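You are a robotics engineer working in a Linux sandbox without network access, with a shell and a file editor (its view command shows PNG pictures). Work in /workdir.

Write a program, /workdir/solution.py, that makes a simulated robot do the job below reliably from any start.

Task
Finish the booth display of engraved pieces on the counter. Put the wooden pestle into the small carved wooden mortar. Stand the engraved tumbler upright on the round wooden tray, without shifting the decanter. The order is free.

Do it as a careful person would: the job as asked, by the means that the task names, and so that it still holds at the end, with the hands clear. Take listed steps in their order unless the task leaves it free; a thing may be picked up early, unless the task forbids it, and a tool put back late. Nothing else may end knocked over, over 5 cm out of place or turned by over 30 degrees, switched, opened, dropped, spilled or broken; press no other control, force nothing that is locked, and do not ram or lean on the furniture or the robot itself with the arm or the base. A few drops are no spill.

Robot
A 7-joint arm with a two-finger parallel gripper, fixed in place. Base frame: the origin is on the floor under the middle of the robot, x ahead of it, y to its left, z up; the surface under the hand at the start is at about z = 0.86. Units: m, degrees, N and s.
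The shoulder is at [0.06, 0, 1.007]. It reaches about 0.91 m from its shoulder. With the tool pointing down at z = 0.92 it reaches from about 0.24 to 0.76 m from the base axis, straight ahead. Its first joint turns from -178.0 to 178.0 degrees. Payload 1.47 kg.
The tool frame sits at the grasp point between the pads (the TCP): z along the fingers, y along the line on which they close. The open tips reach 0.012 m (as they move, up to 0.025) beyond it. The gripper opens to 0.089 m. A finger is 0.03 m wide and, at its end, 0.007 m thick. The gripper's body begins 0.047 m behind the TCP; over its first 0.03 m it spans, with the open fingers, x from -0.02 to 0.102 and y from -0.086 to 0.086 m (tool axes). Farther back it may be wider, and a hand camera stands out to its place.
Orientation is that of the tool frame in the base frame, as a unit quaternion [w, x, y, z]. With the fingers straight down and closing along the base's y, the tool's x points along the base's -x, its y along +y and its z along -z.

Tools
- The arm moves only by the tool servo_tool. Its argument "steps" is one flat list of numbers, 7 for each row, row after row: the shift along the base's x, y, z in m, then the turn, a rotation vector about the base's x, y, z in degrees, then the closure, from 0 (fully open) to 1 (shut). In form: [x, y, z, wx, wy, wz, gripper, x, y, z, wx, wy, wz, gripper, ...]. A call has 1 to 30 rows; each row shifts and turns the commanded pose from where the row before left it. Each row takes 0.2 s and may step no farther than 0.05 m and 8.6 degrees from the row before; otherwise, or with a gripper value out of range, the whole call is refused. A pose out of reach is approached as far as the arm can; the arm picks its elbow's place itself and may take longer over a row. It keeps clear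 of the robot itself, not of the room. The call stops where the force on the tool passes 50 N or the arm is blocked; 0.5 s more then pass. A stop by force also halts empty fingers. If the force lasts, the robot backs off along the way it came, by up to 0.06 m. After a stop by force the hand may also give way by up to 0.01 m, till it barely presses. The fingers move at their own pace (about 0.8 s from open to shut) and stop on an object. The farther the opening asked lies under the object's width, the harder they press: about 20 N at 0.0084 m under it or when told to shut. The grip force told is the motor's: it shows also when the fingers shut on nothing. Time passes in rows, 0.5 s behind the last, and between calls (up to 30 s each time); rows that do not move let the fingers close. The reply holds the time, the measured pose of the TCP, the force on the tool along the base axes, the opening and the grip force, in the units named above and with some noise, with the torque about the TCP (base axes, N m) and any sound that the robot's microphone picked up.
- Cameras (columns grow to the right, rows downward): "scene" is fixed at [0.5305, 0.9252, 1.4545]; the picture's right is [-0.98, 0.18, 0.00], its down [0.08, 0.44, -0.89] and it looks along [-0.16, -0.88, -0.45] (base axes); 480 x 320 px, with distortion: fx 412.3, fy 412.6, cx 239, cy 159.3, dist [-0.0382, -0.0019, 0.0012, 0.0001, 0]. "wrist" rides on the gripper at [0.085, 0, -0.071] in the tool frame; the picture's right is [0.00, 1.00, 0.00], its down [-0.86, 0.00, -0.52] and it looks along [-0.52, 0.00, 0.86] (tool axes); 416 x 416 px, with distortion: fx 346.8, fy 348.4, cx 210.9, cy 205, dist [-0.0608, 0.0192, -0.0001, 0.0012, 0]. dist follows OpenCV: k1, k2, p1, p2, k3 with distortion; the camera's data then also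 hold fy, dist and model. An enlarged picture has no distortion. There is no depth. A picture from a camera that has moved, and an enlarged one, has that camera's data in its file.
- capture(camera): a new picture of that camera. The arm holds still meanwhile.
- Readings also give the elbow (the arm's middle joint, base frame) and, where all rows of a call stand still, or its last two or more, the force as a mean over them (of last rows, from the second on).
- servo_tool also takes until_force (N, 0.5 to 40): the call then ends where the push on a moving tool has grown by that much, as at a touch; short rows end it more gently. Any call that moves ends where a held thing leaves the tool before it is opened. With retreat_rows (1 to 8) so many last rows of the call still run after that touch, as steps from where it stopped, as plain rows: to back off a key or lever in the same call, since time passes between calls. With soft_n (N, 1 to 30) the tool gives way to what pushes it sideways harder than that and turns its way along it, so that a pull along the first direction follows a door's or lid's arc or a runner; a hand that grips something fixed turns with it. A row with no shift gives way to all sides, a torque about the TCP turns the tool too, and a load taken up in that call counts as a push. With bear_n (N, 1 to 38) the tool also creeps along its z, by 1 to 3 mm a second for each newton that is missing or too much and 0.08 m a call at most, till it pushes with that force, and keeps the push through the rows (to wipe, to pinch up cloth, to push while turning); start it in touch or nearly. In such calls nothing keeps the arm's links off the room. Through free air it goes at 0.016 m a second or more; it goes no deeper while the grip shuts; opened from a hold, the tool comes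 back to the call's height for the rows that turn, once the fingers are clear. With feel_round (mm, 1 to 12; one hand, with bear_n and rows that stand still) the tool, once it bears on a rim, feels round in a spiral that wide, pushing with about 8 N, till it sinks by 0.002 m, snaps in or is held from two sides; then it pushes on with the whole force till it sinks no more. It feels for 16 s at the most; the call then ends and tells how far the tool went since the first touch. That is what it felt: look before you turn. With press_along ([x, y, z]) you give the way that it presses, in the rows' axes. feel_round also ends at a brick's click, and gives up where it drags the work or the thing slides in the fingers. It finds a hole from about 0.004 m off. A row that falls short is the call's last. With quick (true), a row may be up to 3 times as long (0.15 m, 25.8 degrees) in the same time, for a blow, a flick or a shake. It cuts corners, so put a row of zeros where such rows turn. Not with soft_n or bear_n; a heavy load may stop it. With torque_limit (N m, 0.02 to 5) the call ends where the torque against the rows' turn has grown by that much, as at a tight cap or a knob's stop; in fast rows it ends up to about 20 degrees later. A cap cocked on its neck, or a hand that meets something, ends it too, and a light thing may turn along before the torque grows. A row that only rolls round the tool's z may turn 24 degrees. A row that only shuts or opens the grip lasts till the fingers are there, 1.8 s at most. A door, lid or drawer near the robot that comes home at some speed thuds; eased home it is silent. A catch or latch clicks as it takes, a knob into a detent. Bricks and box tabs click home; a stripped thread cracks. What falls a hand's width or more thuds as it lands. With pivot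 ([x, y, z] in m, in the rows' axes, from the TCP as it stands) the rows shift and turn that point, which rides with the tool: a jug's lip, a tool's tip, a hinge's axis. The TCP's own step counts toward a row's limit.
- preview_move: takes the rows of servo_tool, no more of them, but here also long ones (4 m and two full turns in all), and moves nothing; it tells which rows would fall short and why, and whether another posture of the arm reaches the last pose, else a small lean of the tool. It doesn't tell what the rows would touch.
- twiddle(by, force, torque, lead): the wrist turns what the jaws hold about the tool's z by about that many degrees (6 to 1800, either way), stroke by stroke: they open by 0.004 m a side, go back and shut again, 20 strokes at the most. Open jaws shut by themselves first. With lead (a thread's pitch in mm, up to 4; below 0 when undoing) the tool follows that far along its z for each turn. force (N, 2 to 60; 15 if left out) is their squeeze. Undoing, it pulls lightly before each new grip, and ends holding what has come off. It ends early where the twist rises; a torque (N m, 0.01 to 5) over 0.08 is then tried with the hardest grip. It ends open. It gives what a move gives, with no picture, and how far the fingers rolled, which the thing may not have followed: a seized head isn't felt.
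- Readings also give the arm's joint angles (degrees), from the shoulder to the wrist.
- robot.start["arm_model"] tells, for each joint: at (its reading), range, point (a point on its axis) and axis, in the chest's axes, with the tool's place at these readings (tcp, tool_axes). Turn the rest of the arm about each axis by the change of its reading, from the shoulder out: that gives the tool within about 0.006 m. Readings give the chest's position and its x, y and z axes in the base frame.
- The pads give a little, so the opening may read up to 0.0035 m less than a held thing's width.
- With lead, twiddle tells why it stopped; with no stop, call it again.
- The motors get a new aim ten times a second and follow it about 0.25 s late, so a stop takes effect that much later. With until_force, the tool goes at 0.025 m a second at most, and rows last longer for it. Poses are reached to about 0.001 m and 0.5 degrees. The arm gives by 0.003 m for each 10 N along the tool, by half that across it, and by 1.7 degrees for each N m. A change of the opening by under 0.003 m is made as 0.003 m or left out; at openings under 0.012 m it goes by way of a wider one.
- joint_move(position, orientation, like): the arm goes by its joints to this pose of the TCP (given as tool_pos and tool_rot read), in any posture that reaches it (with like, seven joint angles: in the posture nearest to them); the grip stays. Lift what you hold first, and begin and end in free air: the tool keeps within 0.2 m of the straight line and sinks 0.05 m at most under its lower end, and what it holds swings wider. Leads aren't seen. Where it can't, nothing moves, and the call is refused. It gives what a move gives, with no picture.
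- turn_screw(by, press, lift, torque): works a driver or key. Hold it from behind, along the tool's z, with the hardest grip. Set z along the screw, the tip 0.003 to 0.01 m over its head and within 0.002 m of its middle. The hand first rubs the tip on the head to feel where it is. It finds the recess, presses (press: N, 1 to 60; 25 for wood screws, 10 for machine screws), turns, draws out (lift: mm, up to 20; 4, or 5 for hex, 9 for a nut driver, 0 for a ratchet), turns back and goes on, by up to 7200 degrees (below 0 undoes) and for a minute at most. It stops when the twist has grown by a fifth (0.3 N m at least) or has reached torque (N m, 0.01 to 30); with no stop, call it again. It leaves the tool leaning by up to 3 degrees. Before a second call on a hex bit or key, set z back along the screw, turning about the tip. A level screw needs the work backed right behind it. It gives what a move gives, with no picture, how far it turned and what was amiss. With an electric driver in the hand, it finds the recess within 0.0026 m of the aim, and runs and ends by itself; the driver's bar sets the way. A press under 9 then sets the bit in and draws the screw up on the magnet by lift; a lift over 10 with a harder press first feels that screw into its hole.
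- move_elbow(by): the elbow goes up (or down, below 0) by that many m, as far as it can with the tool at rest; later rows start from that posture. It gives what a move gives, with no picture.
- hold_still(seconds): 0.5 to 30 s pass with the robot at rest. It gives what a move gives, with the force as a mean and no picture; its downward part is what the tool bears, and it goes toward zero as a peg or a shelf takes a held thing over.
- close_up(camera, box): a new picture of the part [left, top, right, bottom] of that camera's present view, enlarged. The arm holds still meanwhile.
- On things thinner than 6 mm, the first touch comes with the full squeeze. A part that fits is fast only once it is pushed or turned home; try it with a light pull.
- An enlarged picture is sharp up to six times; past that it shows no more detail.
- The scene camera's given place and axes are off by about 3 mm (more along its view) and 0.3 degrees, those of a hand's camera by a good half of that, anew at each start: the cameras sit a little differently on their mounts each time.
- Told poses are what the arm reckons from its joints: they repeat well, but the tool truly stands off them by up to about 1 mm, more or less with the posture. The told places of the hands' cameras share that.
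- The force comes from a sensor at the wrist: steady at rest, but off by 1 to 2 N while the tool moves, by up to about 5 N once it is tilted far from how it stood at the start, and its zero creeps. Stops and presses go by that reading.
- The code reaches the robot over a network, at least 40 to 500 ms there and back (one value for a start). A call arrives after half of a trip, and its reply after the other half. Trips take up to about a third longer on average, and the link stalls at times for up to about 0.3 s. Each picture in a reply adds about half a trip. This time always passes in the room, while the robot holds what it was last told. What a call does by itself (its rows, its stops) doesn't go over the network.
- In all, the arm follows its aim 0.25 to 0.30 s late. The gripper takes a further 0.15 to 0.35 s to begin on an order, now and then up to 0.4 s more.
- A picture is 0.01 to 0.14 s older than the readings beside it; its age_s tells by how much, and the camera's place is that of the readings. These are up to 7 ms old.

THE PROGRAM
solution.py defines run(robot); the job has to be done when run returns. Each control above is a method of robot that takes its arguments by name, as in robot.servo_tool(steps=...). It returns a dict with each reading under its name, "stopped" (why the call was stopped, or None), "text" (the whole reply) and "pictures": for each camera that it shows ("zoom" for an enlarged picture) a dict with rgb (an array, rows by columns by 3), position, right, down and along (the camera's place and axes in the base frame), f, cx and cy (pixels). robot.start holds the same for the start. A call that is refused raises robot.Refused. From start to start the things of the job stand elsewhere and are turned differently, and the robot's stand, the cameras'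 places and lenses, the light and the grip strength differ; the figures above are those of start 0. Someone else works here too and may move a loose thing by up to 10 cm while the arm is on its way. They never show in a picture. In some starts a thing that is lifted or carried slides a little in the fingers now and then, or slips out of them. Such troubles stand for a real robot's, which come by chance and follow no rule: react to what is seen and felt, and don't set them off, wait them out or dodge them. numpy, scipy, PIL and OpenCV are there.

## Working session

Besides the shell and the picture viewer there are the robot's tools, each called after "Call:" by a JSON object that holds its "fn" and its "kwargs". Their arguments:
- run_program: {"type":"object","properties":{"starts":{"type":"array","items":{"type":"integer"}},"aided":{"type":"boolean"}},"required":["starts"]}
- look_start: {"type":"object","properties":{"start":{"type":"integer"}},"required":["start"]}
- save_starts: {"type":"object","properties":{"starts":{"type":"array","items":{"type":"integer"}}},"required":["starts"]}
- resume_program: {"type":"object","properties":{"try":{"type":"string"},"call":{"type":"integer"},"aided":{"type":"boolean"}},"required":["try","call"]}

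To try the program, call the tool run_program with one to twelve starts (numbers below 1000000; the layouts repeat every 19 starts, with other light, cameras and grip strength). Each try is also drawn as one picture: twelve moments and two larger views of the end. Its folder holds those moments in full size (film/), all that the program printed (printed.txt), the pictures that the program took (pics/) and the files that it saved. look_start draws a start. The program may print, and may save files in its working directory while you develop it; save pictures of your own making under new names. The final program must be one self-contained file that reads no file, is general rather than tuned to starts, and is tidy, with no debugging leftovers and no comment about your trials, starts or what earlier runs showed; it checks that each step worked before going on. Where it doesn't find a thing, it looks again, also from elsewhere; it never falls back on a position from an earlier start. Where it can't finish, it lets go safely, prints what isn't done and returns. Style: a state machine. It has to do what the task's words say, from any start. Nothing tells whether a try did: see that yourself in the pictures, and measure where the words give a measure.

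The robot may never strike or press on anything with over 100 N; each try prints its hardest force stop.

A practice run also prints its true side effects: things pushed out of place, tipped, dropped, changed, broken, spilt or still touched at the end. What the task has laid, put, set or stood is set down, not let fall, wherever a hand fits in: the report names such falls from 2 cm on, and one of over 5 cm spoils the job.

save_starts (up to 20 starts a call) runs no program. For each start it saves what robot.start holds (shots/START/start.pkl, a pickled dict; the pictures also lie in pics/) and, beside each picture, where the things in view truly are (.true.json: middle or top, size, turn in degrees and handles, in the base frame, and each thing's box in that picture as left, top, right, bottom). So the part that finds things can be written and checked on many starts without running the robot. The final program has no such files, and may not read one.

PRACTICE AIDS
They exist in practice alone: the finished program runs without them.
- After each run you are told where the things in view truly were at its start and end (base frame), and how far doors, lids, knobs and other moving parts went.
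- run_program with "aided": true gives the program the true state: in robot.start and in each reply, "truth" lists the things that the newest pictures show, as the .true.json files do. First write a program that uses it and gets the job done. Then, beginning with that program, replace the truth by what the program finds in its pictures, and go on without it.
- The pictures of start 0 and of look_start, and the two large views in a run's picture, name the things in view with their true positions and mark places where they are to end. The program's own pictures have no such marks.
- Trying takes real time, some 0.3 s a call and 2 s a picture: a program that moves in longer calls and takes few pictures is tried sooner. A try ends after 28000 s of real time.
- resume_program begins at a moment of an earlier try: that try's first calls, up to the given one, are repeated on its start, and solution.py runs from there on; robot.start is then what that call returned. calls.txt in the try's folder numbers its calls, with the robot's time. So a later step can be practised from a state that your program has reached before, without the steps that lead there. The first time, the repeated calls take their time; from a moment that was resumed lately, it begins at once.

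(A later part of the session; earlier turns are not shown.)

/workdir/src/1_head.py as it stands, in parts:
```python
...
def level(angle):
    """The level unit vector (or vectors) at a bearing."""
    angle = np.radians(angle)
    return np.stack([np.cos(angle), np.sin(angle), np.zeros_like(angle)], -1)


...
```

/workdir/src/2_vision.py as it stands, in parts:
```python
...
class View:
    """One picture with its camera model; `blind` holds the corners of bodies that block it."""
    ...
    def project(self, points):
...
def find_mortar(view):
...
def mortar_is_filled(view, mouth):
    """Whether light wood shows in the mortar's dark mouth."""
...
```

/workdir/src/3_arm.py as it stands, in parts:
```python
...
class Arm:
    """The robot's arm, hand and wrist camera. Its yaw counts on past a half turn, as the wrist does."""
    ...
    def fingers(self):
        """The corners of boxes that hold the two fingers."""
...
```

View /workdir/v/a.png

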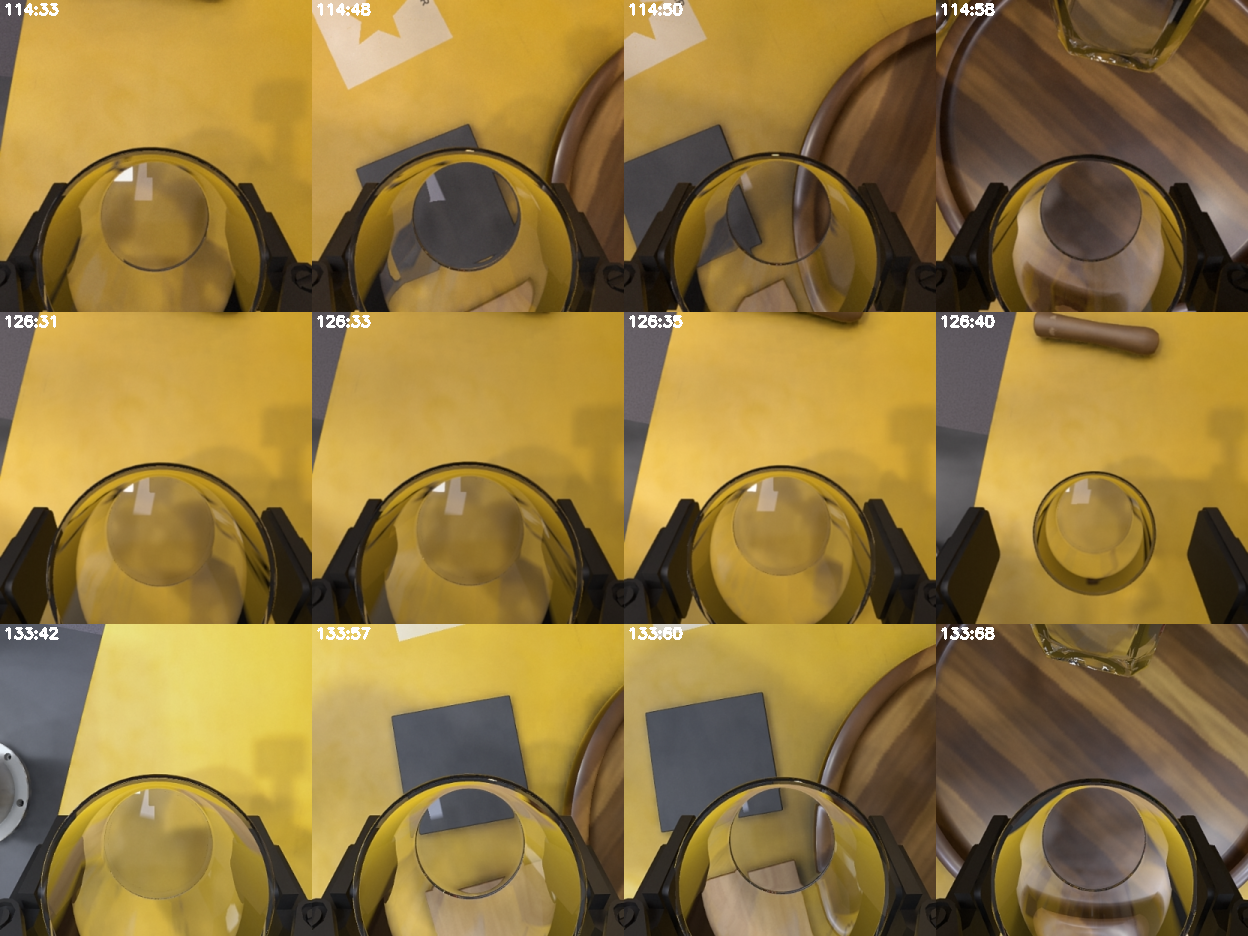

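Call:
{"fn": "run_program", "kwargs": {"starts": [4021,17733,52810,90417,131072,245689,333444,471113,580021,666001,788890,954321]}}

```text
start 4021: the program ran to its end; ended at 155 s after 99 calls; force stops 0; side effects: none; picture: runs/019_start4021/film.png
truly, at the start (base frame, m): wooden pestle middle [0.289, 0.32, 0.872], turned -90.0 degrees; wooden mortar middle [0.71, 0.378, 0.912], turned -90.0 degrees; engraved tumbler middle [0.32, 0.147, 0.909], turned -145.0 degrees; wooden tray top [0.745, -0.047, 0.872], turned -90.0 degrees; slate coaster middle [0.518, 0.06, 0.862], turned -92.0 degrees; star stencil middle [0.535, 0.23, 0.86], turned -87.0 degrees; wooden coaster middle [0.52, -0.08, 0.862], turned -87.0 degrees; glass stopper middle [0.828, -0.054, 1.087], turned -110.0 degrees; heart stencil middle [0.53, 0.365, 0.86], turned -94.0 degrees; wooden tray middle [0.745, -0.047, 0.871], turned -138.0 degrees; glass tile middle [0.525, -0.225, 0.862], turned -92.0 degrees
truly, at the end (base frame, m): wooden pestle middle [0.697, 0.369, 0.953], turned 107.0 degrees; wooden mortar middle [0.71, 0.378, 0.912], turned -90.0 degrees; engraved tumbler middle [0.693, -0.039, 0.921], turned 109.0 degrees; star stencil middle [0.535, 0.23, 0.86], turned -87.0 degrees; slate coaster middle [0.518, 0.06, 0.862], turned -92.0 degrees; heart stencil middle [0.53, 0.365, 0.86], turned -94.0 degrees
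truly, parts that move: first string upper planter turns from 0 (shut) to 12 (open) degrees: -0 at the start, -0 to -0 on the way, -0 at the end; red turn button turns from 0 (shut) to 90 (open) degrees: -0 at the start, -0 to -0 on the way, -0 at the end; first string lowest planter turns from 0 (shut) to 12 (open) degrees: 0 at the start, 0 to 0 on the way, 0 at the end; first string lower planter turns from 0 (shut) to 12 (open) degrees: 0 at the start, 0 to 0 on the way, 0 at the end; second string lower planter turns from 0 (shut) to 12 (open) degrees: 0 at the start, 0 to 0 on the way, 0 at the end; top left drawer unit drawer slides from 0 (shut) to 475 (open) mm: 0 at the start, 0 to 0 on the way, 0 at the end; left counter cupboard door turns from 0 (shut) to 108 (open) degrees: 0 at the start, 0 to 0 on the way, 0 at the end
Done: standing the tumbler on the tray.
Done: putting the pestle into the mortar.

start 17733: the program ran to its end; ended at 134 s after 85 calls; force stops 0; side effects: none; picture: runs/019_start17733/film.png
truly, at the start (base frame, m): wooden pestle middle [0.049, 0.431, 0.872], turned -45.0 degrees; wooden mortar middle [0.351, 0.688, 0.912], turned -132.0 degrees; engraved tumbler middle [0.3, 0.229, 0.909], turned 87.0 degrees; wooden tray top [0.631, 0.494, 0.872], turned -45.0 degrees; wooden coaster middle [0.495, 0.311, 0.862], turned -42.0 degrees; slate coaster middle [0.394, 0.409, 0.862], turned -47.0 degrees
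truly, at the end (base frame, m): wooden pestle middle [0.346, 0.674, 0.953], turned 168.0 degrees; wooden mortar middle [0.351, 0.688, 0.912], turned -132.0 degrees; engraved tumbler middle [0.591, 0.462, 0.921], turned -8.0 degrees; wooden tray top [0.631, 0.494, 0.872], turned -45.0 degrees; star stencil middle [0.286, 0.541, 0.86], turned -42.0 degrees; slate coaster middle [0.394, 0.409, 0.862], turned -47.0 degrees; heart stencil middle [0.187, 0.633, 0.86], turned -49.0 degrees; wooden coaster middle [0.495, 0.311, 0.862], turned -42.0 degrees
truly, parts that move: first string upper planter turns from 0 (shut) to 12 (open) degrees: -0 at the start, -0 to -0 on the way, -0 at the end; red turn button turns from 0 (shut) to 90 (open) degrees: -0 at the start, -0 to -0 on the way, -0 at the end; first string lowest planter turns from 0 (shut) to 12 (open) degrees: 0 at the start, 0 to 0 on the way, 0 at the end; first string lower planter turns from 0 (shut) to 12 (open) degrees: 0 at the start, 0 to 0 on the way, 0 at the end; second string lower planter turns from 0 (shut) to 12 (open) degrees: 0 at the start, 0 to 0 on the way, 0 at the end; top left drawer unit drawer slides from 0 (shut) to 475 (open) mm: 0 at the start, 0 to 0 on the way, 0 at the end; left counter cupboard door turns from 0 (shut) to 108 (open) degrees: 0 at the start, 0 to 0 on the way, 0 at the end
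Done: standing the tumbler on the tray.
Done: putting the pestle into the mortar.

start 52810: the program ran to its end; ended at 144 s after 85 calls; force stops 0; side effects: none; picture: runs/019_start52810/film.png
truly, at the start (base frame, m): wooden pestle middle [0.049, 0.431, 0.872], turned -45.0 degrees; wooden mortar middle [0.349, 0.641, 0.912], turned -90.0 degrees; engraved tumbler middle [0.258, 0.27, 0.909], turned -11.0 degrees; wooden tray top [0.631, 0.494, 0.872], turned -45.0 degrees; heart stencil middle [0.187, 0.633, 0.86], turned -49.0 degrees
truly, at the end (base frame, m): wooden pestle middle [0.341, 0.626, 0.954], turned 157.0 degrees; wooden mortar middle [0.349, 0.641, 0.912], turned -90.0 degrees; engraved tumbler middle [0.587, 0.474, 0.921], turned -85.0 degrees; wooden tray top [0.631, 0.494, 0.872], turned -45.0 degrees; slate coaster middle [0.394, 0.409, 0.862], turned -47.0 degrees; star stencil middle [0.286, 0.541, 0.86], turned -42.0 degrees; heart stencil middle [0.187, 0.633, 0.86], turned -49.0 degrees; wooden coaster middle [0.495, 0.311, 0.862], turned -42.0 degrees
truly, parts that move: first string upper planter turns from 0 (shut) to 12 (open) degrees: -0 at the start, -0 to -0 on the way, -0 at the end; red turn button turns from 0 (shut) to 90 (open) degrees: -0 at the start, -0 to -0 on the way, -0 at the end; first string lowest planter turns from 0 (shut) to 12 (open) degrees: 0 at the start, 0 to 0 on the way, 0 at the end; first string lower planter turns from 0 (shut) to 12 (open) degrees: 0 at the start, 0 to 0 on the way, 0 at the end; second string lower planter turns from 0 (shut) to 12 (open) degrees: 0 at the start, 0 to 0 on the way, 0 at the end; top left drawer unit drawer slides from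 0 (shut) to 475 (open) mm: 0 at the start, 0 to 0 on the way, 0 at the end; left counter cupboard door turns from 0 (shut) to 108 (open) degrees: 0 at the start, 0 to 0 on the way, 0 at the end
Done: standing the tumbler on the tray.
Done: putting the pestle into the mortar.

start 90417: the program ran to its end; ended at 154 s after 86 calls; force stops 0; side effects: none; picture: runs/019_start90417/film.png
truly, at the start (base frame, m): wooden pestle middle [0.049, 0.431, 0.872], turned -45.0 degrees; wooden mortar middle [0.306, 0.694, 0.912], turned 49.0 degrees; engraved tumbler middle [0.431, 0.156, 0.909], turned -53.0 degrees; wooden tray top [0.631, 0.494, 0.872], turned -45.0 degrees
truly, at the end (base frame, m): wooden pestle middle [0.301, 0.68, 0.953], turned 162.0 degrees; wooden mortar middle [0.306, 0.694, 0.912], turned 49.0 degrees; engraved tumbler middle [0.586, 0.471, 0.921], turned -119.0 degrees; wooden tray top [0.631, 0.494, 0.872], turned -45.0 degrees; star stencil middle [0.286, 0.541, 0.86], turned -42.0 degrees; slate coaster middle [0.394, 0.409, 0.862], turned -47.0 degrees; heart stencil middle [0.187, 0.633, 0.86], turned -49.0 degrees
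truly, parts that move: red turn button turns from 0 (shut) to 90 (open) degrees: -0 at the start, -0 to -0 on the way, -0 at the end; first string upper planter turns from 0 (shut) to 12 (open) degrees: -0 at the start, -0 to -0 on the way, -0 at the end; first string lowest planter turns from 0 (shut) to 12 (open) degrees: 0 at the start, 0 to 0 on the way, 0 at the end; first string lower planter turns from 0 (shut) to 12 (open) degrees: 0 at the start, 0 to 0 on the way, 0 at the end; top left drawer unit drawer slides from 0 (shut) to 475 (open) mm: 0 at the start, 0 to 0 on the way, 0 at the end; left counter cupboard door turns from 0 (shut) to 108 (open) degrees: 0 at the start, 0 to 0 on the way, 0 at the end
Done: standing the tumbler on the tray.
Done: putting the pestle into the mortar.

start 131072: the program ran to its end; ended at 131 s after 91 calls; force stops 0; side effects: none; picture: runs/019_start131072/film.png
truly, at the start (base frame, m): wooden pestle middle [0.289, 0.27, 0.872], turned -90.0 degrees; wooden mortar middle [0.71, 0.328, 0.912], turned -90.0 degrees; engraved tumbler middle [0.355, 0.134, 0.909], turned -58.0 degrees; wooden tray top [0.745, -0.097, 0.872], turned -90.0 degrees
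truly, at the end (base frame, m): wooden pestle middle [0.696, 0.321, 0.953], turned 102.0 degrees; wooden mortar middle [0.71, 0.328, 0.912], turned -90.0 degrees; engraved tumbler middle [0.698, -0.077, 0.921], turned -158.0 degrees; star stencil middle [0.535, 0.18, 0.86], turned -87.0 degrees; heart stencil middle [0.53, 0.315, 0.86], turned -94.0 degrees; slate coaster middle [0.518, 0.01, 0.862], turned -92.0 degrees; air plant middle [0.691, 0.449, 1.011], turned -90.0 degrees; diamond stencil middle [0.535, 0.45, 0.86], turned -88.0 degrees
truly, parts that move: first string upper planter turns from 0 (shut) to 12 (open) degrees: -0 at the start, -0 to -0 on the way, -0 at the end; second string upper planter turns from 0 (shut) to 12 (open) degrees: 0 at the start, 0 to 0 on the way, 0 at the end; red turn button turns from 0 (shut) to 90 (open) degrees: -0 at the start, -0 to -0 on the way, -0 at the end; first string lowest planter turns from 0 (shut) to 12 (open) degrees: 0 at the start, 0 to 0 on the way, 0 at the end; first string lower planter turns from 0 (shut) to 12 (open) degrees: 0 at the start, 0 to 0 on the way, 0 at the end; second string lower planter turns from 0 (shut) to 12 (open) degrees: 0 at the start, 0 to 0 on the way, 0 at the end; top left drawer unit drawer slides from 0 (shut) to 475 (open) mm: 0 at the start, 0 to 0 on the way, 0 at the end; left counter cupboard door turns from 0 (shut) to 108 (open) degrees: 0 at the start, 0 to 0 on the way, 0 at the end
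Done: standing the tumbler on the tray.
Done: putting the pestle into the mortar.

start 245689: the program ran to its end; ended at 135 s after 89 calls; force stops 0; side effects: none; picture: runs/019_start245689/film.png
truly, at the start (base frame, m): wooden pestle middle [0.289, 0.27, 0.872], turned -90.0 degrees; wooden mortar middle [0.673, 0.22, 0.912], turned -41.0 degrees; engraved tumbler middle [0.317, 0.1, 0.909], turned 73.0 degrees; wooden tray top [0.745, -0.097, 0.872], turned -90.0 degrees
truly, at the end (base frame, m): wooden pestle middle [0.657, 0.216, 0.954], turned 110.0 degrees; wooden mortar middle [0.673, 0.22, 0.912], turned -41.0 degrees; engraved tumbler middle [0.693, -0.085, 0.921], turned -31.0 degrees; wooden tray top [0.745, -0.097, 0.872], turned -90.0 degrees; star stencil middle [0.535, 0.18, 0.86], turned -87.0 degrees; slate coaster middle [0.518, 0.01, 0.862], turned -92.0 degrees; heart stencil middle [0.53, 0.315, 0.86], turned -94.0 degrees; wooden coaster middle [0.52, -0.13, 0.862], turned -87.0 degrees; air plant middle [0.691, 0.449, 1.011], turned -90.0 degrees
truly, parts that move: second string upper planter turns from 0 (shut) to 12 (open) degrees: 0 at the start, 0 to 0 on the way, 0 at the end; red turn button turns from 0 (shut) to 90 (open) degrees: -0 at the start, -0 to -0 on the way, -0 at the end; first string lower planter turns from 0 (shut) to 12 (open) degrees: 0 at the start, 0 to 0 on the way, 0 at the end; second string lowest planter turns from 0 (shut) to 12 (open) degrees: 0 at the start, 0 to 0 on the way, 0 at the end; second string lower planter turns from 0 (shut) to 12 (open) degrees: 0 at the start, 0 to 0 on the way, 0 at the end; top left drawer unit drawer slides from 0 (shut)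 to 475 (open) mm: 0 at the start, 0 to 0 on the way, 0 at the end; left counter cupboard door turns from 0 (shut) to 108 (open) degrees: 0 at the start, 0 to 0 on the way, 0 at the end
Done: standing the tumbler on the tray.
Done: putting the pestle into the mortar.

start 333444: the program ran to its end; ended at 159 s after 91 calls; force stops 0; side effects: none; picture: runs/019_start333444/film.png
truly, at the start (base frame, m): wooden pestle middle [0.084, 0.466, 0.872], turned -45.0 degrees; wooden mortar middle [0.394, 0.714, 0.912], turned -153.0 degrees; engraved tumbler middle [0.257, 0.268, 0.909], turned 79.0 degrees; wooden tray top [0.666, 0.529, 0.872], turned -45.0 degrees; slate coaster middle [0.43, 0.444, 0.862], turned -47.0 degrees
truly, at the end (base frame, m): wooden pestle middle [0.386, 0.7, 0.954], turned 156.0 degrees; wooden mortar middle [0.394, 0.714, 0.912], turned -153.0 degrees; engraved tumbler middle [0.618, 0.51, 0.921], turned -2.0 degrees; wooden tray top [0.666, 0.529, 0.872], turned -45.0 degrees; slate coaster middle [0.43, 0.444, 0.862], turned -47.0 degrees; star stencil middle [0.322, 0.576, 0.86], turned -42.0 degrees; heart stencil middle [0.222, 0.668, 0.86], turned -49.0 degrees; wooden coaster middle [0.53, 0.347, 0.862], turned -42.0 degrees
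truly, parts that move: red turn button turns from 0 (shut) to 90 (open) degrees: -0 at the start, -0 to -0 on the way, -0 at the end; first string upper planter turns from 0 (shut) to 12 (open) degrees: -0 at the start, -0 to -0 on the way, -0 at the end; left counter cupboard door turns from 0 (shut) to 108 (open) degrees: 0 at the start, 0 to 0 on the way, 0 at the end; first string lowest planter turns from 0 (shut) to 12 (open) degrees: 0 at the start, 0 to 0 on the way, 0 at the end; first string lower planter turns from 0 (shut) to 12 (open) degrees: 0 at the start, 0 to 0 on the way, 0 at the end; second string lower planter turns from 0 (shut) to 12 (open) degrees: 0 at the start, 0 to 0 on the way, 0 at the end; top left drawer unit drawer slides from 0 (shut) to 475 (open) mm: 0 at the start, 0 to 0 on the way, 0 at the end
Done: standing the tumbler on the tray.
Done: putting the pestle into the mortar.

start 471113: the program ran to its end; ended at 125 s after 84 calls; force stops 0; side effects: none; picture: runs/019_start471113/film.png
truly, at the start (base frame, m): wooden pestle middle [0.049, 0.431, 0.872], turned -45.0 degrees; wooden mortar middle [0.262, 0.719, 0.912], turned 148.0 degrees; engraved tumbler middle [0.288, 0.292, 0.909], turned 12.0 degrees; wooden tray top [0.631, 0.494, 0.872], turned -45.0 degrees; slate coaster middle [0.394, 0.409, 0.862], turned -47.0 degrees
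truly, at the end (base frame, m): wooden pestle middle [0.258, 0.704, 0.953], turned 163.0 degrees; wooden mortar middle [0.262, 0.719, 0.912], turned 148.0 degrees; engraved tumbler middle [0.586, 0.471, 0.921], turned -66.0 degrees; wooden tray top [0.631, 0.494, 0.872], turned -45.0 degrees; star stencil middle [0.286, 0.541, 0.86], turned -42.0 degrees; slate coaster middle [0.394, 0.409, 0.862], turned -47.0 degrees; heart stencil middle [0.187, 0.633, 0.86], turned -49.0 degrees
truly, parts that move: first string upper planter turns from 0 (shut) to 12 (open) degrees: -0 at the start, -0 to -0 on the way, -0 at the end; first string lowest planter turns from 0 (shut) to 12 (open) degrees: 0 at the start, 0 to 0 on the way, 0 at the end; first string lower planter turns from 0 (shut) to 12 (open) degrees: 0 at the start, 0 to 0 on the way, 0 at the end; second string lower planter turns from 0 (shut) to 12 (open) degrees: 0 at the start, 0 to 0 on the way, 0 at the end; top left drawer unit drawer slides from 0 (shut) to 475 (open) mm: 0 at the start, 0 to 0 on the way, 0 at the end; left counter cupboard door turns from 0 (shut) to 108 (open) degrees: 0 at the start, 0 to 0 on the way, 0 at the end
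Done: standing the tumbler on the tray.
Done: putting the pestle into the mortar.

start 580021: the program ran to its end; ended at 110 s after 67 calls; force stops 0; side effects: none; picture: runs/019_start580021/film.png
truly, at the start (base frame, m): wooden pestle middle [0.049, 0.431, 0.872], turned -45.0 degrees; wooden mortar middle [0.262, 0.719, 0.912], turned 148.0 degrees; engraved tumbler middle [0.288, 0.292, 0.909], turned 12.0 degrees; wooden tray top [0.631, 0.494, 0.872], turned -45.0 degrees; slate coaster middle [0.394, 0.409, 0.862], turned -47.0 degrees; wooden coaster middle [0.495, 0.311, 0.862], turned -42.0 degrees; star stencil middle [0.286, 0.541, 0.86], turned -42.0 degrees; glass tile middle [0.601, 0.212, 0.862], turned -47.0 degrees
truly, at the end (base frame, m): wooden pestle middle [0.049, 0.431, 0.872], turned -45.0 degrees; wooden mortar middle [0.262, 0.719, 0.912], turned 148.0 degrees; engraved tumbler middle [0.592, 0.464, 0.921], turned -51.0 degrees; wooden tray top [0.631, 0.494, 0.872], turned -45.0 degrees
truly, parts that move: red turn button turns from 0 (shut) to 90 (open) degrees: -0 at the start, -0 to -0 on the way, -0 at the end; first string lowest planter turns from 0 (shut) to 12 (open) degrees: 0 at the start, 0 to 0 on the way, 0 at the end; first string lower planter turns from 0 (shut) to 12 (open) degrees: 0 at the start, 0 to 0 on the way, 0 at the end; second string lowest planter turns from 0 (shut) to 12 (open) degrees: 0 at the start, 0 to 0 on the way, 0 at the end; second string lower planter turns from 0 (shut) to 12 (open) degrees: 0 at the start, 0 to 0 on the way, 0 at the end
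Done: standing the tumbler on the tray.
Done: putting the pestle into the mortar.

start 666001: the program ran to its end; ended at 141 s after 91 calls; force stops 0; side effects: none; picture: runs/019_start666001/film.png
truly, at the start (base frame, m): wooden pestle middle [0.084, 0.466, 0.872], turned -45.0 degrees; wooden mortar middle [0.394, 0.713, 0.912], turned -153.0 degrees; engraved tumbler middle [0.257, 0.268, 0.909], turned 79.0 degrees; wooden tray top [0.666, 0.529, 0.872], turned -45.0 degrees
truly, at the end (base frame, m): wooden pestle middle [0.387, 0.7, 0.954], turned 153.0 degrees; wooden mortar middle [0.394, 0.713, 0.912], turned -153.0 degrees; engraved tumbler middle [0.616, 0.506, 0.921], turned -2.0 degrees; wooden tray top [0.666, 0.529, 0.872], turned -45.0 degrees; slate coaster middle [0.43, 0.444, 0.862], turned -47.0 degrees; star stencil middle [0.322, 0.576, 0.86], turned -42.0 degrees; heart stencil middle [0.223, 0.668, 0.86], turned -49.0 degrees; wooden coaster middle [0.53, 0.346, 0.862], turned -42.0 degrees
truly, parts that move: red turn button turns from 0 (shut) to 90 (open) degrees: -0 at the start, -0 to -0 on the way, -0 at the end; first string upper planter turns from 0 (shut) to 12 (open) degrees: -0 at the start, -0 to -0 on the way, -0 at the end; first string lowest planter turns from 0 (shut) to 12 (open) degrees: 0 at the start, 0 to 0 on the way, 0 at the end; first string lower planter turns from 0 (shut) to 12 (open) degrees: 0 at the start, 0 to 0 on the way, 0 at the end; second string lower planter turns from 0 (shut) to 12 (open) degrees: 0 at the start, 0 to 0 on the way, 0 at the end; top left drawer unit drawer slides from 0 (shut) to 475 (open) mm: 0 at the start, 0 to 0 on the way, 0 at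 the end; left counter cupboard door turns from 0 (shut) to 108 (open) degrees: 0 at the start, 0 to 0 on the way, 0 at the end
Done: standing the tumbler on the tray.
Done: putting the pestle into the mortar.

start 788890: the program ran to its end; ended at 127 s after 88 calls; force stops 0; side effects: none; picture: runs/019_start788890/film.png
truly, at the start (base frame, m): wooden pestle middle [0.289, 0.27, 0.872], turned -90.0 degrees; wooden mortar middle [0.71, 0.328, 0.912], turned -90.0 degrees; engraved tumbler middle [0.355, 0.134, 0.909], turned -58.0 degrees; wooden tray top [0.745, -0.097, 0.872], turned -90.0 degrees; star stencil middle [0.535, 0.18, 0.86], turned -87.0 degrees; heart stencil middle [0.53, 0.315, 0.86], turned -94.0 degrees; slate coaster middle [0.518, 0.01, 0.862], turned -92.0 degrees
truly, at the end (base frame, m): wooden pestle middle [0.696, 0.321, 0.954], turned 131.0 degrees; wooden mortar middle [0.71, 0.328, 0.912], turned -90.0 degrees; engraved tumbler middle [0.691, -0.084, 0.921], turned -162.0 degrees; star stencil middle [0.535, 0.18, 0.86], turned -87.0 degrees; heart stencil middle [0.53, 0.315, 0.86], turned -94.0 degrees; slate coaster middle [0.518, 0.01, 0.862], turned -92.0 degrees; air plant middle [0.691, 0.449, 1.011], turned -90.0 degrees; diamond stencil middle [0.535, 0.45, 0.86], turned -88.0 degrees
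truly, parts that move: first string upper planter turns from 0 (shut) to 12 (open) degrees: -0 at the start, -0 to -0 on the way, -0 at the end; second string upper planter turns from 0 (shut) to 12 (open) degrees: 0 at the start, 0 to 0 on the way, 0 at the end; red turn button turns from 0 (shut) to 90 (open) degrees: -0 at the start, -0 to -0 on the way, -0 at the end; first string lowest planter turns from 0 (shut) to 12 (open) degrees: 0 at the start, 0 to 0 on the way, 0 at the end; first string lower planter turns from 0 (shut) to 12 (open) degrees: 0 at the start, 0 to 0 on the way, 0 at the end; second string lowest planter turns from 0 (shut) to 12 (open) degrees: 0 at the start, 0 to 0 on the way, 0 at the end; second string lower planter turns from 0 (shut) to 12 (open) degrees: 0 at the start, 0 to 0 on the way, 0 at the end; top left drawer unit drawer slides from 0 (shut) to 475 (open) mm: 0 at the start, 0 to 0 on the way, 0 at the end
Done: standing the tumbler on the tray.
Done: putting the pestle into the mortar.

start 954321: the program ran to its end; ended at 142 s after 89 calls; force stops 0; side effects: none; picture: runs/019_start954321/film.png
truly, at the start (base frame, m): wooden pestle middle [0.049, 0.431, 0.872], turned -45.0 degrees; wooden mortar middle [0.262, 0.719, 0.912], turned 148.0 degrees; engraved tumbler middle [0.288, 0.292, 0.909], turned 12.0 degrees; wooden tray top [0.631, 0.494, 0.872], turned -45.0 degrees
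truly, at the end (base frame, m): wooden pestle middle [0.257, 0.704, 0.954], turned 164.0 degrees; wooden mortar middle [0.262, 0.719, 0.912], turned 148.0 degrees; engraved tumbler middle [0.584, 0.468, 0.921], turned -73.0 degrees; wooden tray top [0.631, 0.494, 0.872], turned -45.0 degrees; star stencil middle [0.286, 0.541, 0.86], turned -42.0 degrees; slate coaster middle [0.394, 0.409, 0.862], turned -47.0 degrees; heart stencil middle [0.187, 0.633, 0.86], turned -49.0 degrees
truly, parts that move: first string upper planter turns from 0 (shut) to 12 (open) degrees: -0 at the start, -0 to -0 on the way, -0 at the end; first string lowest planter turns from 0 (shut) to 12 (open) degrees: 0 at the start, 0 to 0 on the way, 0 at the end; first string lower planter turns from 0 (shut) to 12 (open) degrees: 0 at the start, 0 to 0 on the way, 0 at the end; top left drawer unit drawer slides from 0 (shut) to 475 (open) mm: 0 at the start, 0 to 0 on the way, 0 at the end; left counter cupboard door turns from 0 (shut) to 108 (open) degrees: 0 at the start, 0 to 0 on the way, 0 at the end
Done: standing the tumbler on the tray.
Done: putting the pestle into the mortar.
```

```bash
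cd /workdir && ls runs/019_start580021/pics | grep wrist.png | cut -c1-3 | tr '\n' ' '; python3 - <<'EOF'
import cv2,numpy as np,glob,os
fs=sorted(glob.glob('runs/019_start580021/pics/*wrist.png'))
ids=fs[1:5]+fs[-5:-1]+fs[-1:]
ims=[]
for f in ids:
    im=cv2.imread(f); cv2.putText(im,os.path.basename(f)[:3],(3,14),0,0.5,(255,255,255),2); ims.append(im)
cv2.imwrite('v/a.png',np.vstack([np.hstack(ims[i:i+3]) for i in range(0,9,3)]))
EOF
```

```text
000 002 005 007 010 012 015 017 021 023 026 028 031 033 036 038 041 043 046 049 051 056 062 064 067 069 073 075 077 080 082 
```

View /workdir/v/a.png

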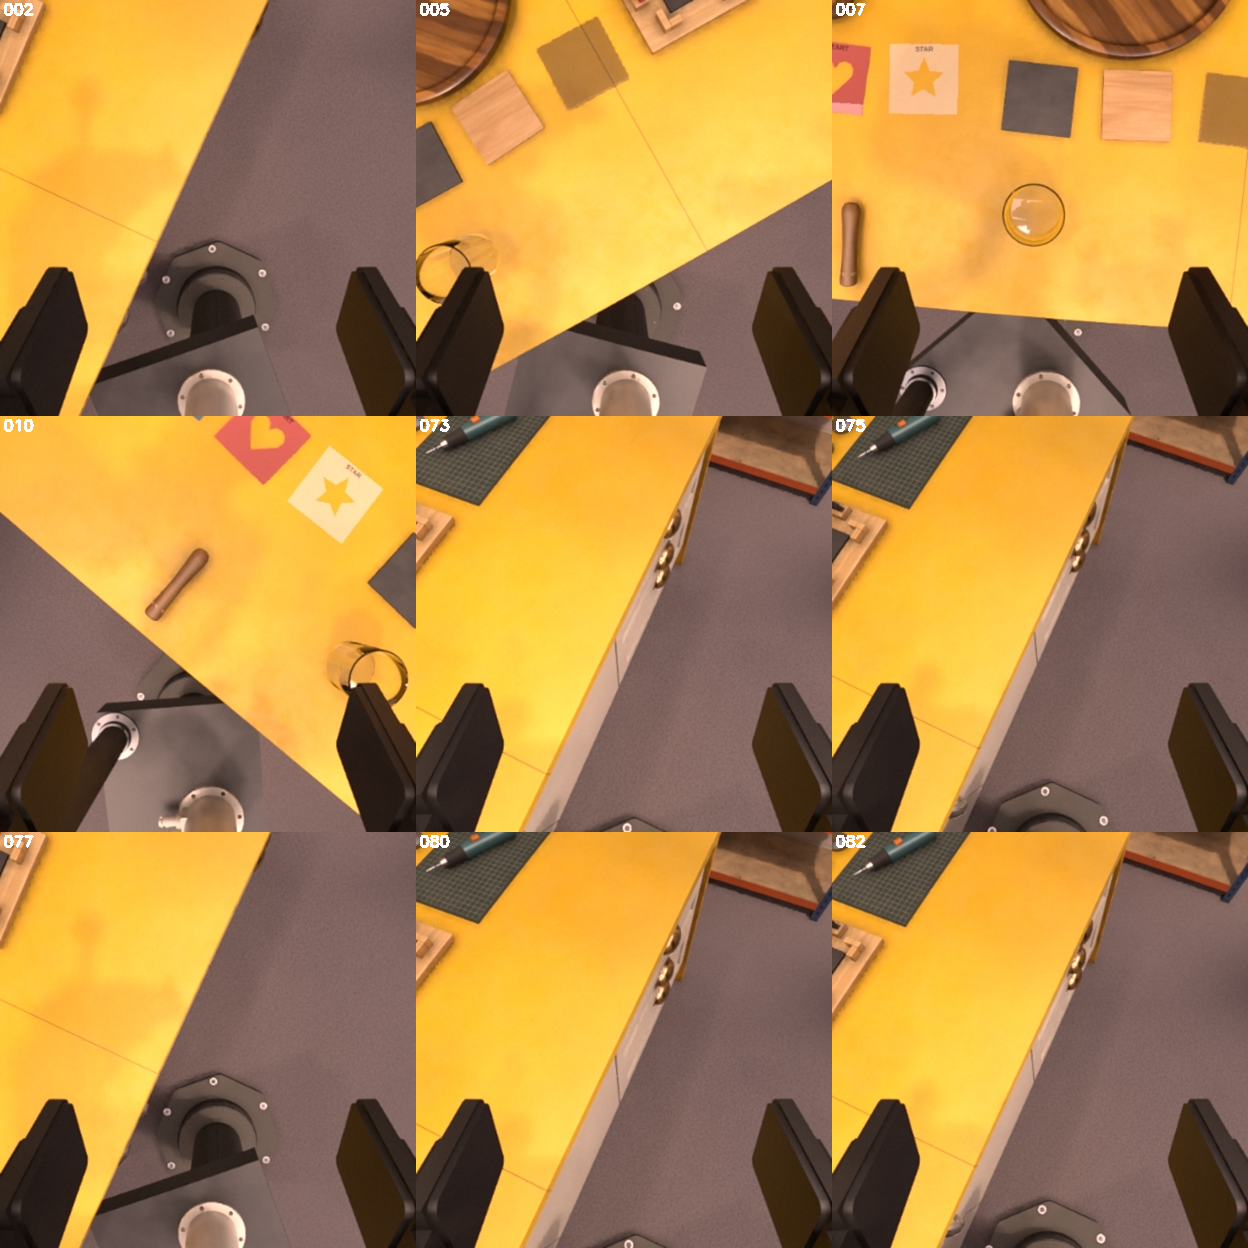

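```bash
cd /workdir && cat > off.py <<'EOF'
"""offline helpers: load the sources with DBG, and a saved picture as a View"""
import json,glob,os,cv2,numpy as np,types
def load(vision='src/2_vision.py'):
    m=types.ModuleType('m'); m.DBG=[]; m.IMG=[]
    exec(open('src/1_head.py').read()+'\n'+open(vision).read()+'\n'+open('src/3_arm.py').read(),m.__dict__); return m
R=np.array([[0,1,0],[-0.86,0,-0.52],[-0.52,0,0.86]],float); R/=np.linalg.norm(R,axis=1,keepdims=True)
P=np.array([0.085,0,-0.071])
def pic(f):
    j=json.load(open(f[:-4]+'.json')); j['rgb']=cv2.imread(f)[...,::-1].copy(); return j
def tool(j):
    A=np.array([j['right'],j['down'],j['along']]).T@R; return np.array(j['position'])-A@P,A
def view(m,j,opening=0.089):
    a=m.Arm.__new__(m.Arm); a.position,a.axes=tool(j); a.opening=opening
    return m.View(j,a.fingers())
EOF
python3 - <<'EOF'
from off import *
m=load(); ims=[]
for f in sorted(glob.glob('runs/019_start580021/pics/*wrist.png')):
    n=int(os.path.basename(f)[:3])
    if n in (2,5,7,10,12,15,17,62,64,67,69,73,75,77,80,82):
        j=pic(f); v=view(m,j); m.DBG.clear(); r=m.find_mortar(v); 
        print(n,tool(j)[0].round(3),None if r is None else r.round(3),m.DBG, None if r is None else (m.mortar_is_filled(v,r)), 'wood share',v.wood.mean().round(2))
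        if n in (2,12,15,67,69,80):
            im=cv2.imread(f); w=(np.dstack([v.wood]*3)*255).astype(np.uint8)
            if r is not None:
                cv2.polylines(im,[v.project(r+0.0315*m.level(np.arange(0,360,10.))).round().astype(np.int32)],True,(0,255,0),1)
            cv2.putText(im,str(n),(3,14),0,0.5,(255,255,255),2)
            ims.append(cv2.resize(np.hstack([im,w]),None,fx=.75,fy=.75,interpolation=cv2.INTER_AREA))
cv2.imwrite('v/a.png',np.vstack([np.hstack(ims[i:i+2]) for i in range(0,len(ims),2)]))
EOF
```

```text
2 [ 0.398 -0.124  1.259] [ 0.293 -0.092  0.964] [0.42, (np.float64(0.82), 30.5), 0.6] False wood share 0.27
5 [0.408 0.093 1.259] None [0.24] None wood share 0.28
7 [0.291 0.277 1.258] None [0.06] None wood share 0.29
10 [0.091 0.358 1.259] None [0.1] None wood share 0.3
12 [0.187 0.504 1.259] [0.261 0.717 0.964] [0.66, (np.float64(1.0), 31.4), 0.53] False wood share 0.27
15 [0.359 0.425 1.259] [0.263 0.716 0.964] [0.57, (np.float64(1.0), 31.2), 0.5] False wood share 0.46
17 [0.483 0.363 1.198] None [0.21] None wood share 0.55
62 [ 0.367 -0.122  1.15 ] None [0.02] None wood share 0.31
64 [ 0.367 -0.122  1.219] None [0.02] None wood share 0.29
67 [0.482 0.364 1.198] None [0.21] None wood share 0.54
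69 [0.518 0.397 1.119] None [0.06] None wood share 0.57
73 [ 0.368 -0.121  1.149] None [0.02] None wood share 0.3
75 [ 0.368 -0.12   1.219] None [0.01] None wood share 0.3
77 [ 0.399 -0.124  1.259] [ 0.293 -0.092  0.964] [0.47, (np.float64(0.8), 30.3), 0.62] False wood share 0.28
80 [ 0.367 -0.121  1.149] None [0.02] None wood share 0.31
82 [ 0.367 -0.122  1.219] None [0.03] None wood share 0.3
```

View /workdir/v/a.png

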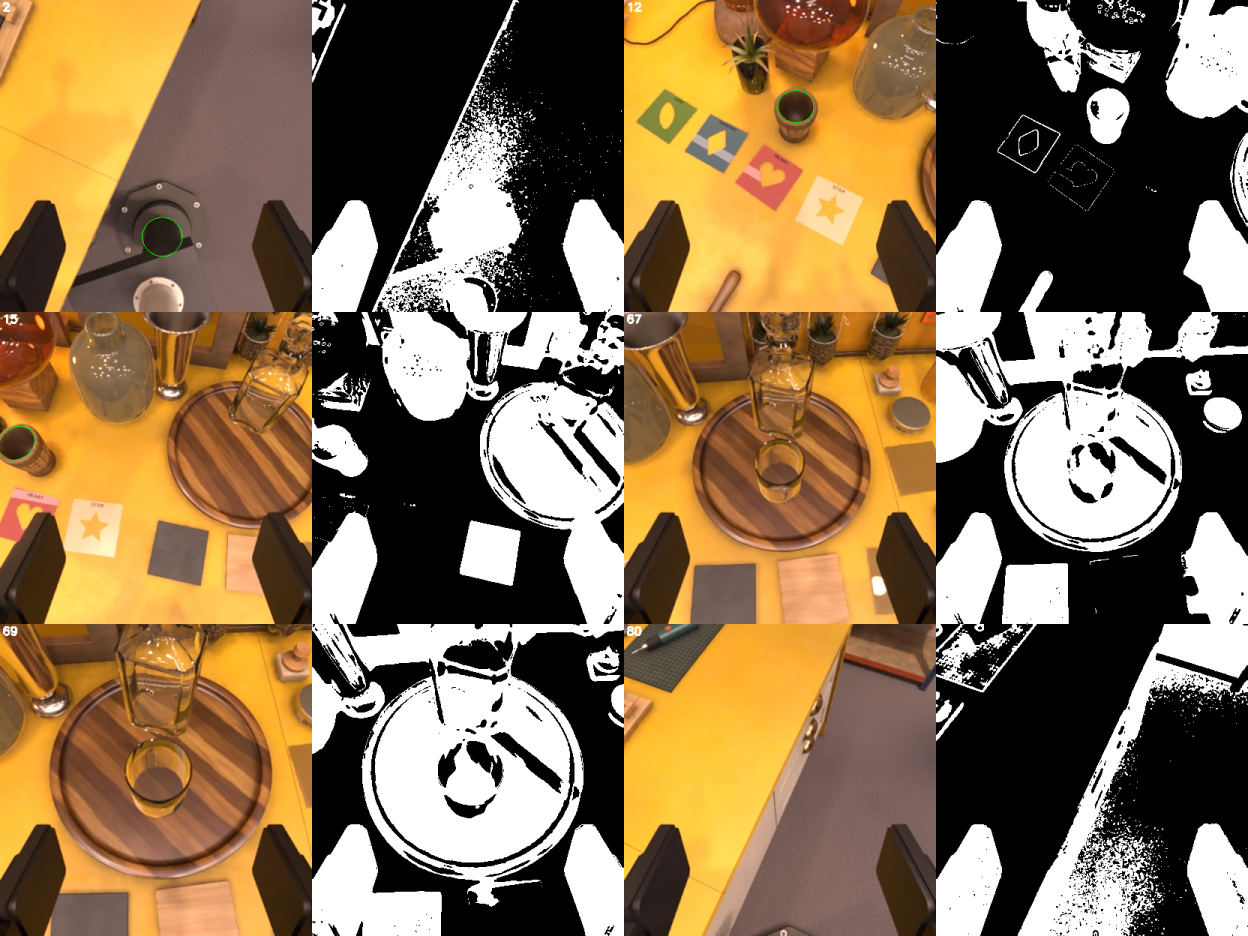

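Call:
{"fn": "save_starts", "kwargs": {"starts": [200,201,202,203,204,205,206,207,208,209,210,211,212,213,214,215,216,217,218,219]}}

```text
shots/200: start.pkl, pics/000_scene.true.json, pics/000_wrist.true.json
shots/201: start.pkl, pics/000_scene.true.json, pics/000_wrist.true.json
shots/202: start.pkl, pics/000_scene.true.json, pics/000_wrist.true.json
shots/203: start.pkl, pics/000_scene.true.json, pics/000_wrist.true.json
shots/204: start.pkl, pics/000_scene.true.json, pics/000_wrist.true.json
shots/205: start.pkl, pics/000_scene.true.json, pics/000_wrist.true.json
shots/206: start.pkl, pics/000_scene.true.json, pics/000_wrist.true.json
shots/207: start.pkl, pics/000_scene.true.json, pics/000_wrist.true.json
shots/208: start.pkl, pics/000_scene.true.json, pics/000_wrist.true.json
shots/209: start.pkl, pics/000_scene.true.json, pics/000_wrist.true.json
shots/210: start.pkl, pics/000_scene.true.json, pics/000_wrist.true.json
shots/211: start.pkl, pics/000_scene.true.json, pics/000_wrist.true.json
shots/212: start.pkl, pics/000_scene.true.json, pics/000_wrist.true.json
shots/213: start.pkl, pics/000_scene.true.json, pics/000_wrist.true.json
start 214: the simulator could not run this start; take another
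shots/215: start.pkl, pics/000_scene.true.json, pics/000_wrist.true.json
shots/216: start.pkl, pics/000_scene.true.json, pics/000_wrist.true.json
shots/217: start.pkl, pics/000_scene.true.json, pics/000_wrist.true.json
shots/218: start.pkl, pics/000_scene.true.json, pics/000_wrist.true.json
shots/219: start.pkl, pics/000_scene.true.json, pics/000_wrist.true.json
```

```bash
cd /workdir; ls shots | tr '\n' ' '; ls runs | wc -l; du -sh runs; df -h /workdir | tail -1; cat src/dev.py; cat st.sh; cat marg.py
```

```text
0 1 10 11 12 13 14 15 16 17 18 2 200 201 202 203 204 205 206 207 208 209 210 211 212 213 215 216 217 218 219 3 4 5 6 7 8 9 131
3.4G	runs
/dev/vda        252G  4.8G   77G   6% /


# ---- development logging
import sys, pickle, functools
DBG = []; IMG = []
_run = run
def run(robot):
    out = open('out.txt', 'w', buffering=1); logs = []; cur = ['']; states = []
    np.set_printoptions(precision=4, suppress=True, linewidth=200, legacy='1.25')
    T = {}
    def P(*a):
        print(*a, file=out)
    note = Arm.note
    def note2(self, r):
        ok = note(self, r); self.last = r
        for t in r.get('truth', []): T[t['name']] = t
        if DBG: P('      dbg', DBG); DBG.clear()
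        P('   ', r['time_s'], r['tool_pos'], '%.0f %.0f' % (self.yaw, self.tilt), 'F', r['ft_force'], 'w', r['gripper_width'], r['gripper_force'],
          np.round(r['joint angles']).astype(int), (r['stopped'] or '')[:90])
        return ok
    Arm.note = note2
    look = Arm.look
    class R:
        def __getattr__(s, n): return getattr(robot, n)
        def capture(s, **k):
            r = robot.capture(**k); s.pic = r; return r
        def preview_move(s, **k):
            r = robot.preview_move(**k); P('    preview', r['text'][:200]); return r
    rr = R()
    def look2(self, *a, **k):
        v = look(self, *a, **k)
        if DBG: P('      dbg', DBG); DBG.clear()
        tr = {t['name']: t for t in rr.pic.get('truth', [])}; T.update(tr)
        logs.append(dict(tag=cur[0], pic=rr.pic['pictures']['wrist'], truth=tr, known=dict(T), p=self.position, R=self.axes, w=self.opening))
        P('    look', len(logs) - 1, *[(n.split()[1], t['centre'], t.get('yaw'), t.get('tilt')) for n, t in tr.items() if n in ('engraved tumbler', 'wooden pestle', 'wooden mortar')])
        return v
    Arm.look = look2
    def wrapstate(cls, n):
        f = getattr(cls, n)
        @functools.wraps(f)
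        def g(self, *a):
            cur[0] = cls.__name__[0] + '.' + n; P(cur[0]); states.append(cur[0]); r = f(self, *a)
            if DBG: P('      dbg', DBG); DBG.clear()
            P('   ->', {k: (v if not isinstance(v, Pestle) else (v.centre, round(bearing(v.head)))) for k, v in self.places.items()}, getattr(self, 'held', None) or '')
            return r
        setattr(cls, n, g)
    for cls in (TumblerErrand, PestleErrand):
        for n in 'begin choose_spot approach hover grip carry set_down release inspect choose_grasp face_mortar insert lay_down recover let_go right review turn_round'.split():
            if n in cls.__dict__: wrapstate(cls, n)
    try:
        _run(rr)
    finally:
        pickle.dump(logs, open('log.pkl', 'wb'))
        P('STATES', ' '.join(states))
#!/bin/bash
for d in runs/$1_start*; do echo -n "${d##*start}: "; grep STATES $d/out.txt | sed 's/STATES //; s/T.begin T.choose_spot T.approach P.begin P.inspect$/$/; s/T.begin T.choose_spot T.approach/Tstart/g; s/T.hover T.grip T.carry T.set_down T.release T.inspect/TRIP/g; s/P.approach P.choose_grasp P.hover/PAIM/g; s/P.grip P.carry P.face_mortar P.insert P.release P.inspect/PUT/g; s/P.begin P.inspect/Pstart/g'; done
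import sys,glob,re,numpy as np
from collections import defaultdict
for d in sorted(sum([glob.glob(f'runs/{b}_*') for b in sys.argv[1:]],[])):
    st=None; o=defaultdict(list)
    for l in open(d+'/out.txt'):
        if re.match(r'^[TP]\.',l): st=l.strip()
        elif l.strip().startswith('dbg'):
            try: o[st].append(eval(l.strip()[4:].replace('np.float64','').replace('np.float32','')))
            except Exception as e: pass
    held=[max(x[0]) for k in('T.grip','T.carry') for x in o[k]]
    fm=[y for x in o['P.face_mortar'] for y in x]
    print(d[-3:],'tray',[x[:2] for x in o['T.choose_spot']][:1],'held',min(held),'fill',[x[-1] for x in o['P.inspect']],'mort',min([x[0][0] for x in o['P.inspect']]+[y[0] for y in fm if isinstance(y,tuple) and len(y)==2]),'pes',[x[:2] for x in o['P.approach']],[x[0] for x in o['P.hover']],'hp',[y[1] for y in fm if isinstance(y,tuple) and len(y)==3])
```

Call:
{"fn": "save_starts", "kwargs": {"starts": [220,221,222,223,224,225,226,227,228,229,230,231,232,233,234,235,236,237,238,239]}}

```text
shots/220: start.pkl, pics/000_scene.true.json, pics/000_wrist.true.json
shots/221: start.pkl, pics/000_scene.true.json, pics/000_wrist.true.json
shots/222: start.pkl, pics/000_scene.true.json, pics/000_wrist.true.json
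shots/223: start.pkl, pics/000_scene.true.json, pics/000_wrist.true.json
shots/224: start.pkl, pics/000_scene.true.json, pics/000_wrist.true.json
shots/225: start.pkl, pics/000_scene.true.json, pics/000_wrist.true.json
shots/226: start.pkl, pics/000_scene.true.json, pics/000_wrist.true.json
shots/227: start.pkl, pics/000_scene.true.json, pics/000_wrist.true.json
shots/228: start.pkl, pics/000_scene.true.json, pics/000_wrist.true.json
shots/229: start.pkl, pics/000_scene.true.json, pics/000_wrist.true.json
shots/230: start.pkl, pics/000_scene.true.json, pics/000_wrist.true.json
shots/231: start.pkl, pics/000_scene.true.json, pics/000_wrist.true.json
shots/232: start.pkl, pics/000_scene.true.json, pics/000_wrist.true.json
shots/233: start.pkl, pics/000_scene.true.json, pics/000_wrist.true.json
shots/234: start.pkl, pics/000_scene.true.json, pics/000_wrist.true.json
shots/235: start.pkl, pics/000_scene.true.json, pics/000_wrist.true.json
shots/236: start.pkl, pics/000_scene.true.json, pics/000_wrist.true.json
shots/237: start.pkl, pics/000_scene.true.json, pics/000_wrist.true.json
shots/238: start.pkl, pics/000_scene.true.json, pics/000_wrist.true.json
shots/239: start.pkl, pics/000_scene.true.json, pics/000_wrist.true.json
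```

Call:
{"fn": "save_starts", "kwargs": {"starts": [240,241,242,243,244,245,246,247,248,249,250,251,252,253,254,255,256,257,258,259]}}

```text
shots/240: start.pkl, pics/000_scene.true.json, pics/000_wrist.true.json
shots/241: start.pkl, pics/000_scene.true.json, pics/000_wrist.true.json
shots/242: start.pkl, pics/000_scene.true.json, pics/000_wrist.true.json
shots/243: start.pkl, pics/000_scene.true.json, pics/000_wrist.true.json
shots/244: start.pkl, pics/000_scene.true.json, pics/000_wrist.true.json
shots/245: start.pkl, pics/000_scene.true.json, pics/000_wrist.true.json
shots/246: start.pkl, pics/000_scene.true.json, pics/000_wrist.true.json
shots/247: start.pkl, pics/000_scene.true.json, pics/000_wrist.true.json
shots/248: start.pkl, pics/000_scene.true.json, pics/000_wrist.true.json
shots/249: start.pkl, pics/000_scene.true.json, pics/000_wrist.true.json
shots/250: start.pkl, pics/000_scene.true.json, pics/000_wrist.true.json
shots/251: start.pkl, pics/000_scene.true.json, pics/000_wrist.true.json
shots/252: start.pkl, pics/000_scene.true.json, pics/000_wrist.true.json
shots/253: start.pkl, pics/000_scene.true.json, pics/000_wrist.true.json
shots/254: start.pkl, pics/000_scene.true.json, pics/000_wrist.true.json
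shots/255: start.pkl, pics/000_scene.true.json, pics/000_wrist.true.json
shots/256: start.pkl, pics/000_scene.true.json, pics/000_wrist.true.json
shots/257: start.pkl, pics/000_scene.true.json, pics/000_wrist.true.json
shots/258: start.pkl, pics/000_scene.true.json, pics/000_wrist.true.json
shots/259: start.pkl, pics/000_scene.true.json, pics/000_wrist.true.json
```

Call:
{"fn": "save_starts", "kwargs": {"starts": [260,261,262,263,264,265,266,267,268,269,270,271,272,273,274,275,276,277,278,279]}}

```text
shots/260: start.pkl, pics/000_scene.true.json, pics/000_wrist.true.json
shots/261: start.pkl, pics/000_scene.true.json, pics/000_wrist.true.json
shots/262: start.pkl, pics/000_scene.true.json, pics/000_wrist.true.json
shots/263: start.pkl, pics/000_scene.true.json, pics/000_wrist.true.json
shots/264: start.pkl, pics/000_scene.true.json, pics/000_wrist.true.json
shots/265: start.pkl, pics/000_scene.true.json, pics/000_wrist.true.json
shots/266: start.pkl, pics/000_scene.true.json, pics/000_wrist.true.json
shots/267: start.pkl, pics/000_scene.true.json, pics/000_wrist.true.json
shots/268: start.pkl, pics/000_scene.true.json, pics/000_wrist.true.json
shots/269: start.pkl, pics/000_scene.true.json, pics/000_wrist.true.json
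shots/270: start.pkl, pics/000_scene.true.json, pics/000_wrist.true.json
shots/271: start.pkl, pics/000_scene.true.json, pics/000_wrist.true.json
shots/272: start.pkl, pics/000_scene.true.json, pics/000_wrist.true.json
shots/273: start.pkl, pics/000_scene.true.json, pics/000_wrist.true.json
shots/274: start.pkl, pics/000_scene.true.json, pics/000_wrist.true.json
shots/275: start.pkl, pics/000_scene.true.json, pics/000_wrist.true.json
shots/276: start.pkl, pics/000_scene.true.json, pics/000_wrist.true.json
shots/277: start.pkl, pics/000_scene.true.json, pics/000_wrist.true.json
shots/278: start.pkl, pics/000_scene.true.json, pics/000_wrist.true.json
shots/279: start.pkl, pics/000_scene.true.json, pics/000_wrist.true.json
```

Call:
{"fn": "save_starts", "kwargs": {"starts": [280,281,282,283,284,285,286,287,288,289,290,291,292,293,294,295,296,297,298,299]}}

```text
shots/280: start.pkl, pics/000_scene.true.json, pics/000_wrist.true.json
shots/281: start.pkl, pics/000_scene.true.json, pics/000_wrist.true.json
shots/282: start.pkl, pics/000_scene.true.json, pics/000_wrist.true.json
shots/283: start.pkl, pics/000_scene.true.json, pics/000_wrist.true.json
shots/284: start.pkl, pics/000_scene.true.json, pics/000_wrist.true.json
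shots/285: start.pkl, pics/000_scene.true.json, pics/000_wrist.true.json
shots/286: start.pkl, pics/000_scene.true.json, pics/000_wrist.true.json
shots/287: start.pkl, pics/000_scene.true.json, pics/000_wrist.true.json
shots/288: start.pkl, pics/000_scene.true.json, pics/000_wrist.true.json
shots/289: start.pkl, pics/000_scene.true.json, pics/000_wrist.true.json
shots/290: start.pkl, pics/000_scene.true.json, pics/000_wrist.true.json
shots/291: start.pkl, pics/000_scene.true.json, pics/000_wrist.true.json
shots/292: start.pkl, pics/000_scene.true.json, pics/000_wrist.true.json
shots/293: start.pkl, pics/000_scene.true.json, pics/000_wrist.true.json
shots/294: start.pkl, pics/000_scene.true.json, pics/000_wrist.true.json
shots/295: start.pkl, pics/000_scene.true.json, pics/000_wrist.true.json
shots/296: start.pkl, pics/000_scene.true.json, pics/000_wrist.true.json
shots/297: start.pkl, pics/000_scene.true.json, pics/000_wrist.true.json
shots/298: start.pkl, pics/000_scene.true.json, pics/000_wrist.true.json
shots/299: start.pkl, pics/000_scene.true.json, pics/000_wrist.true.json
```

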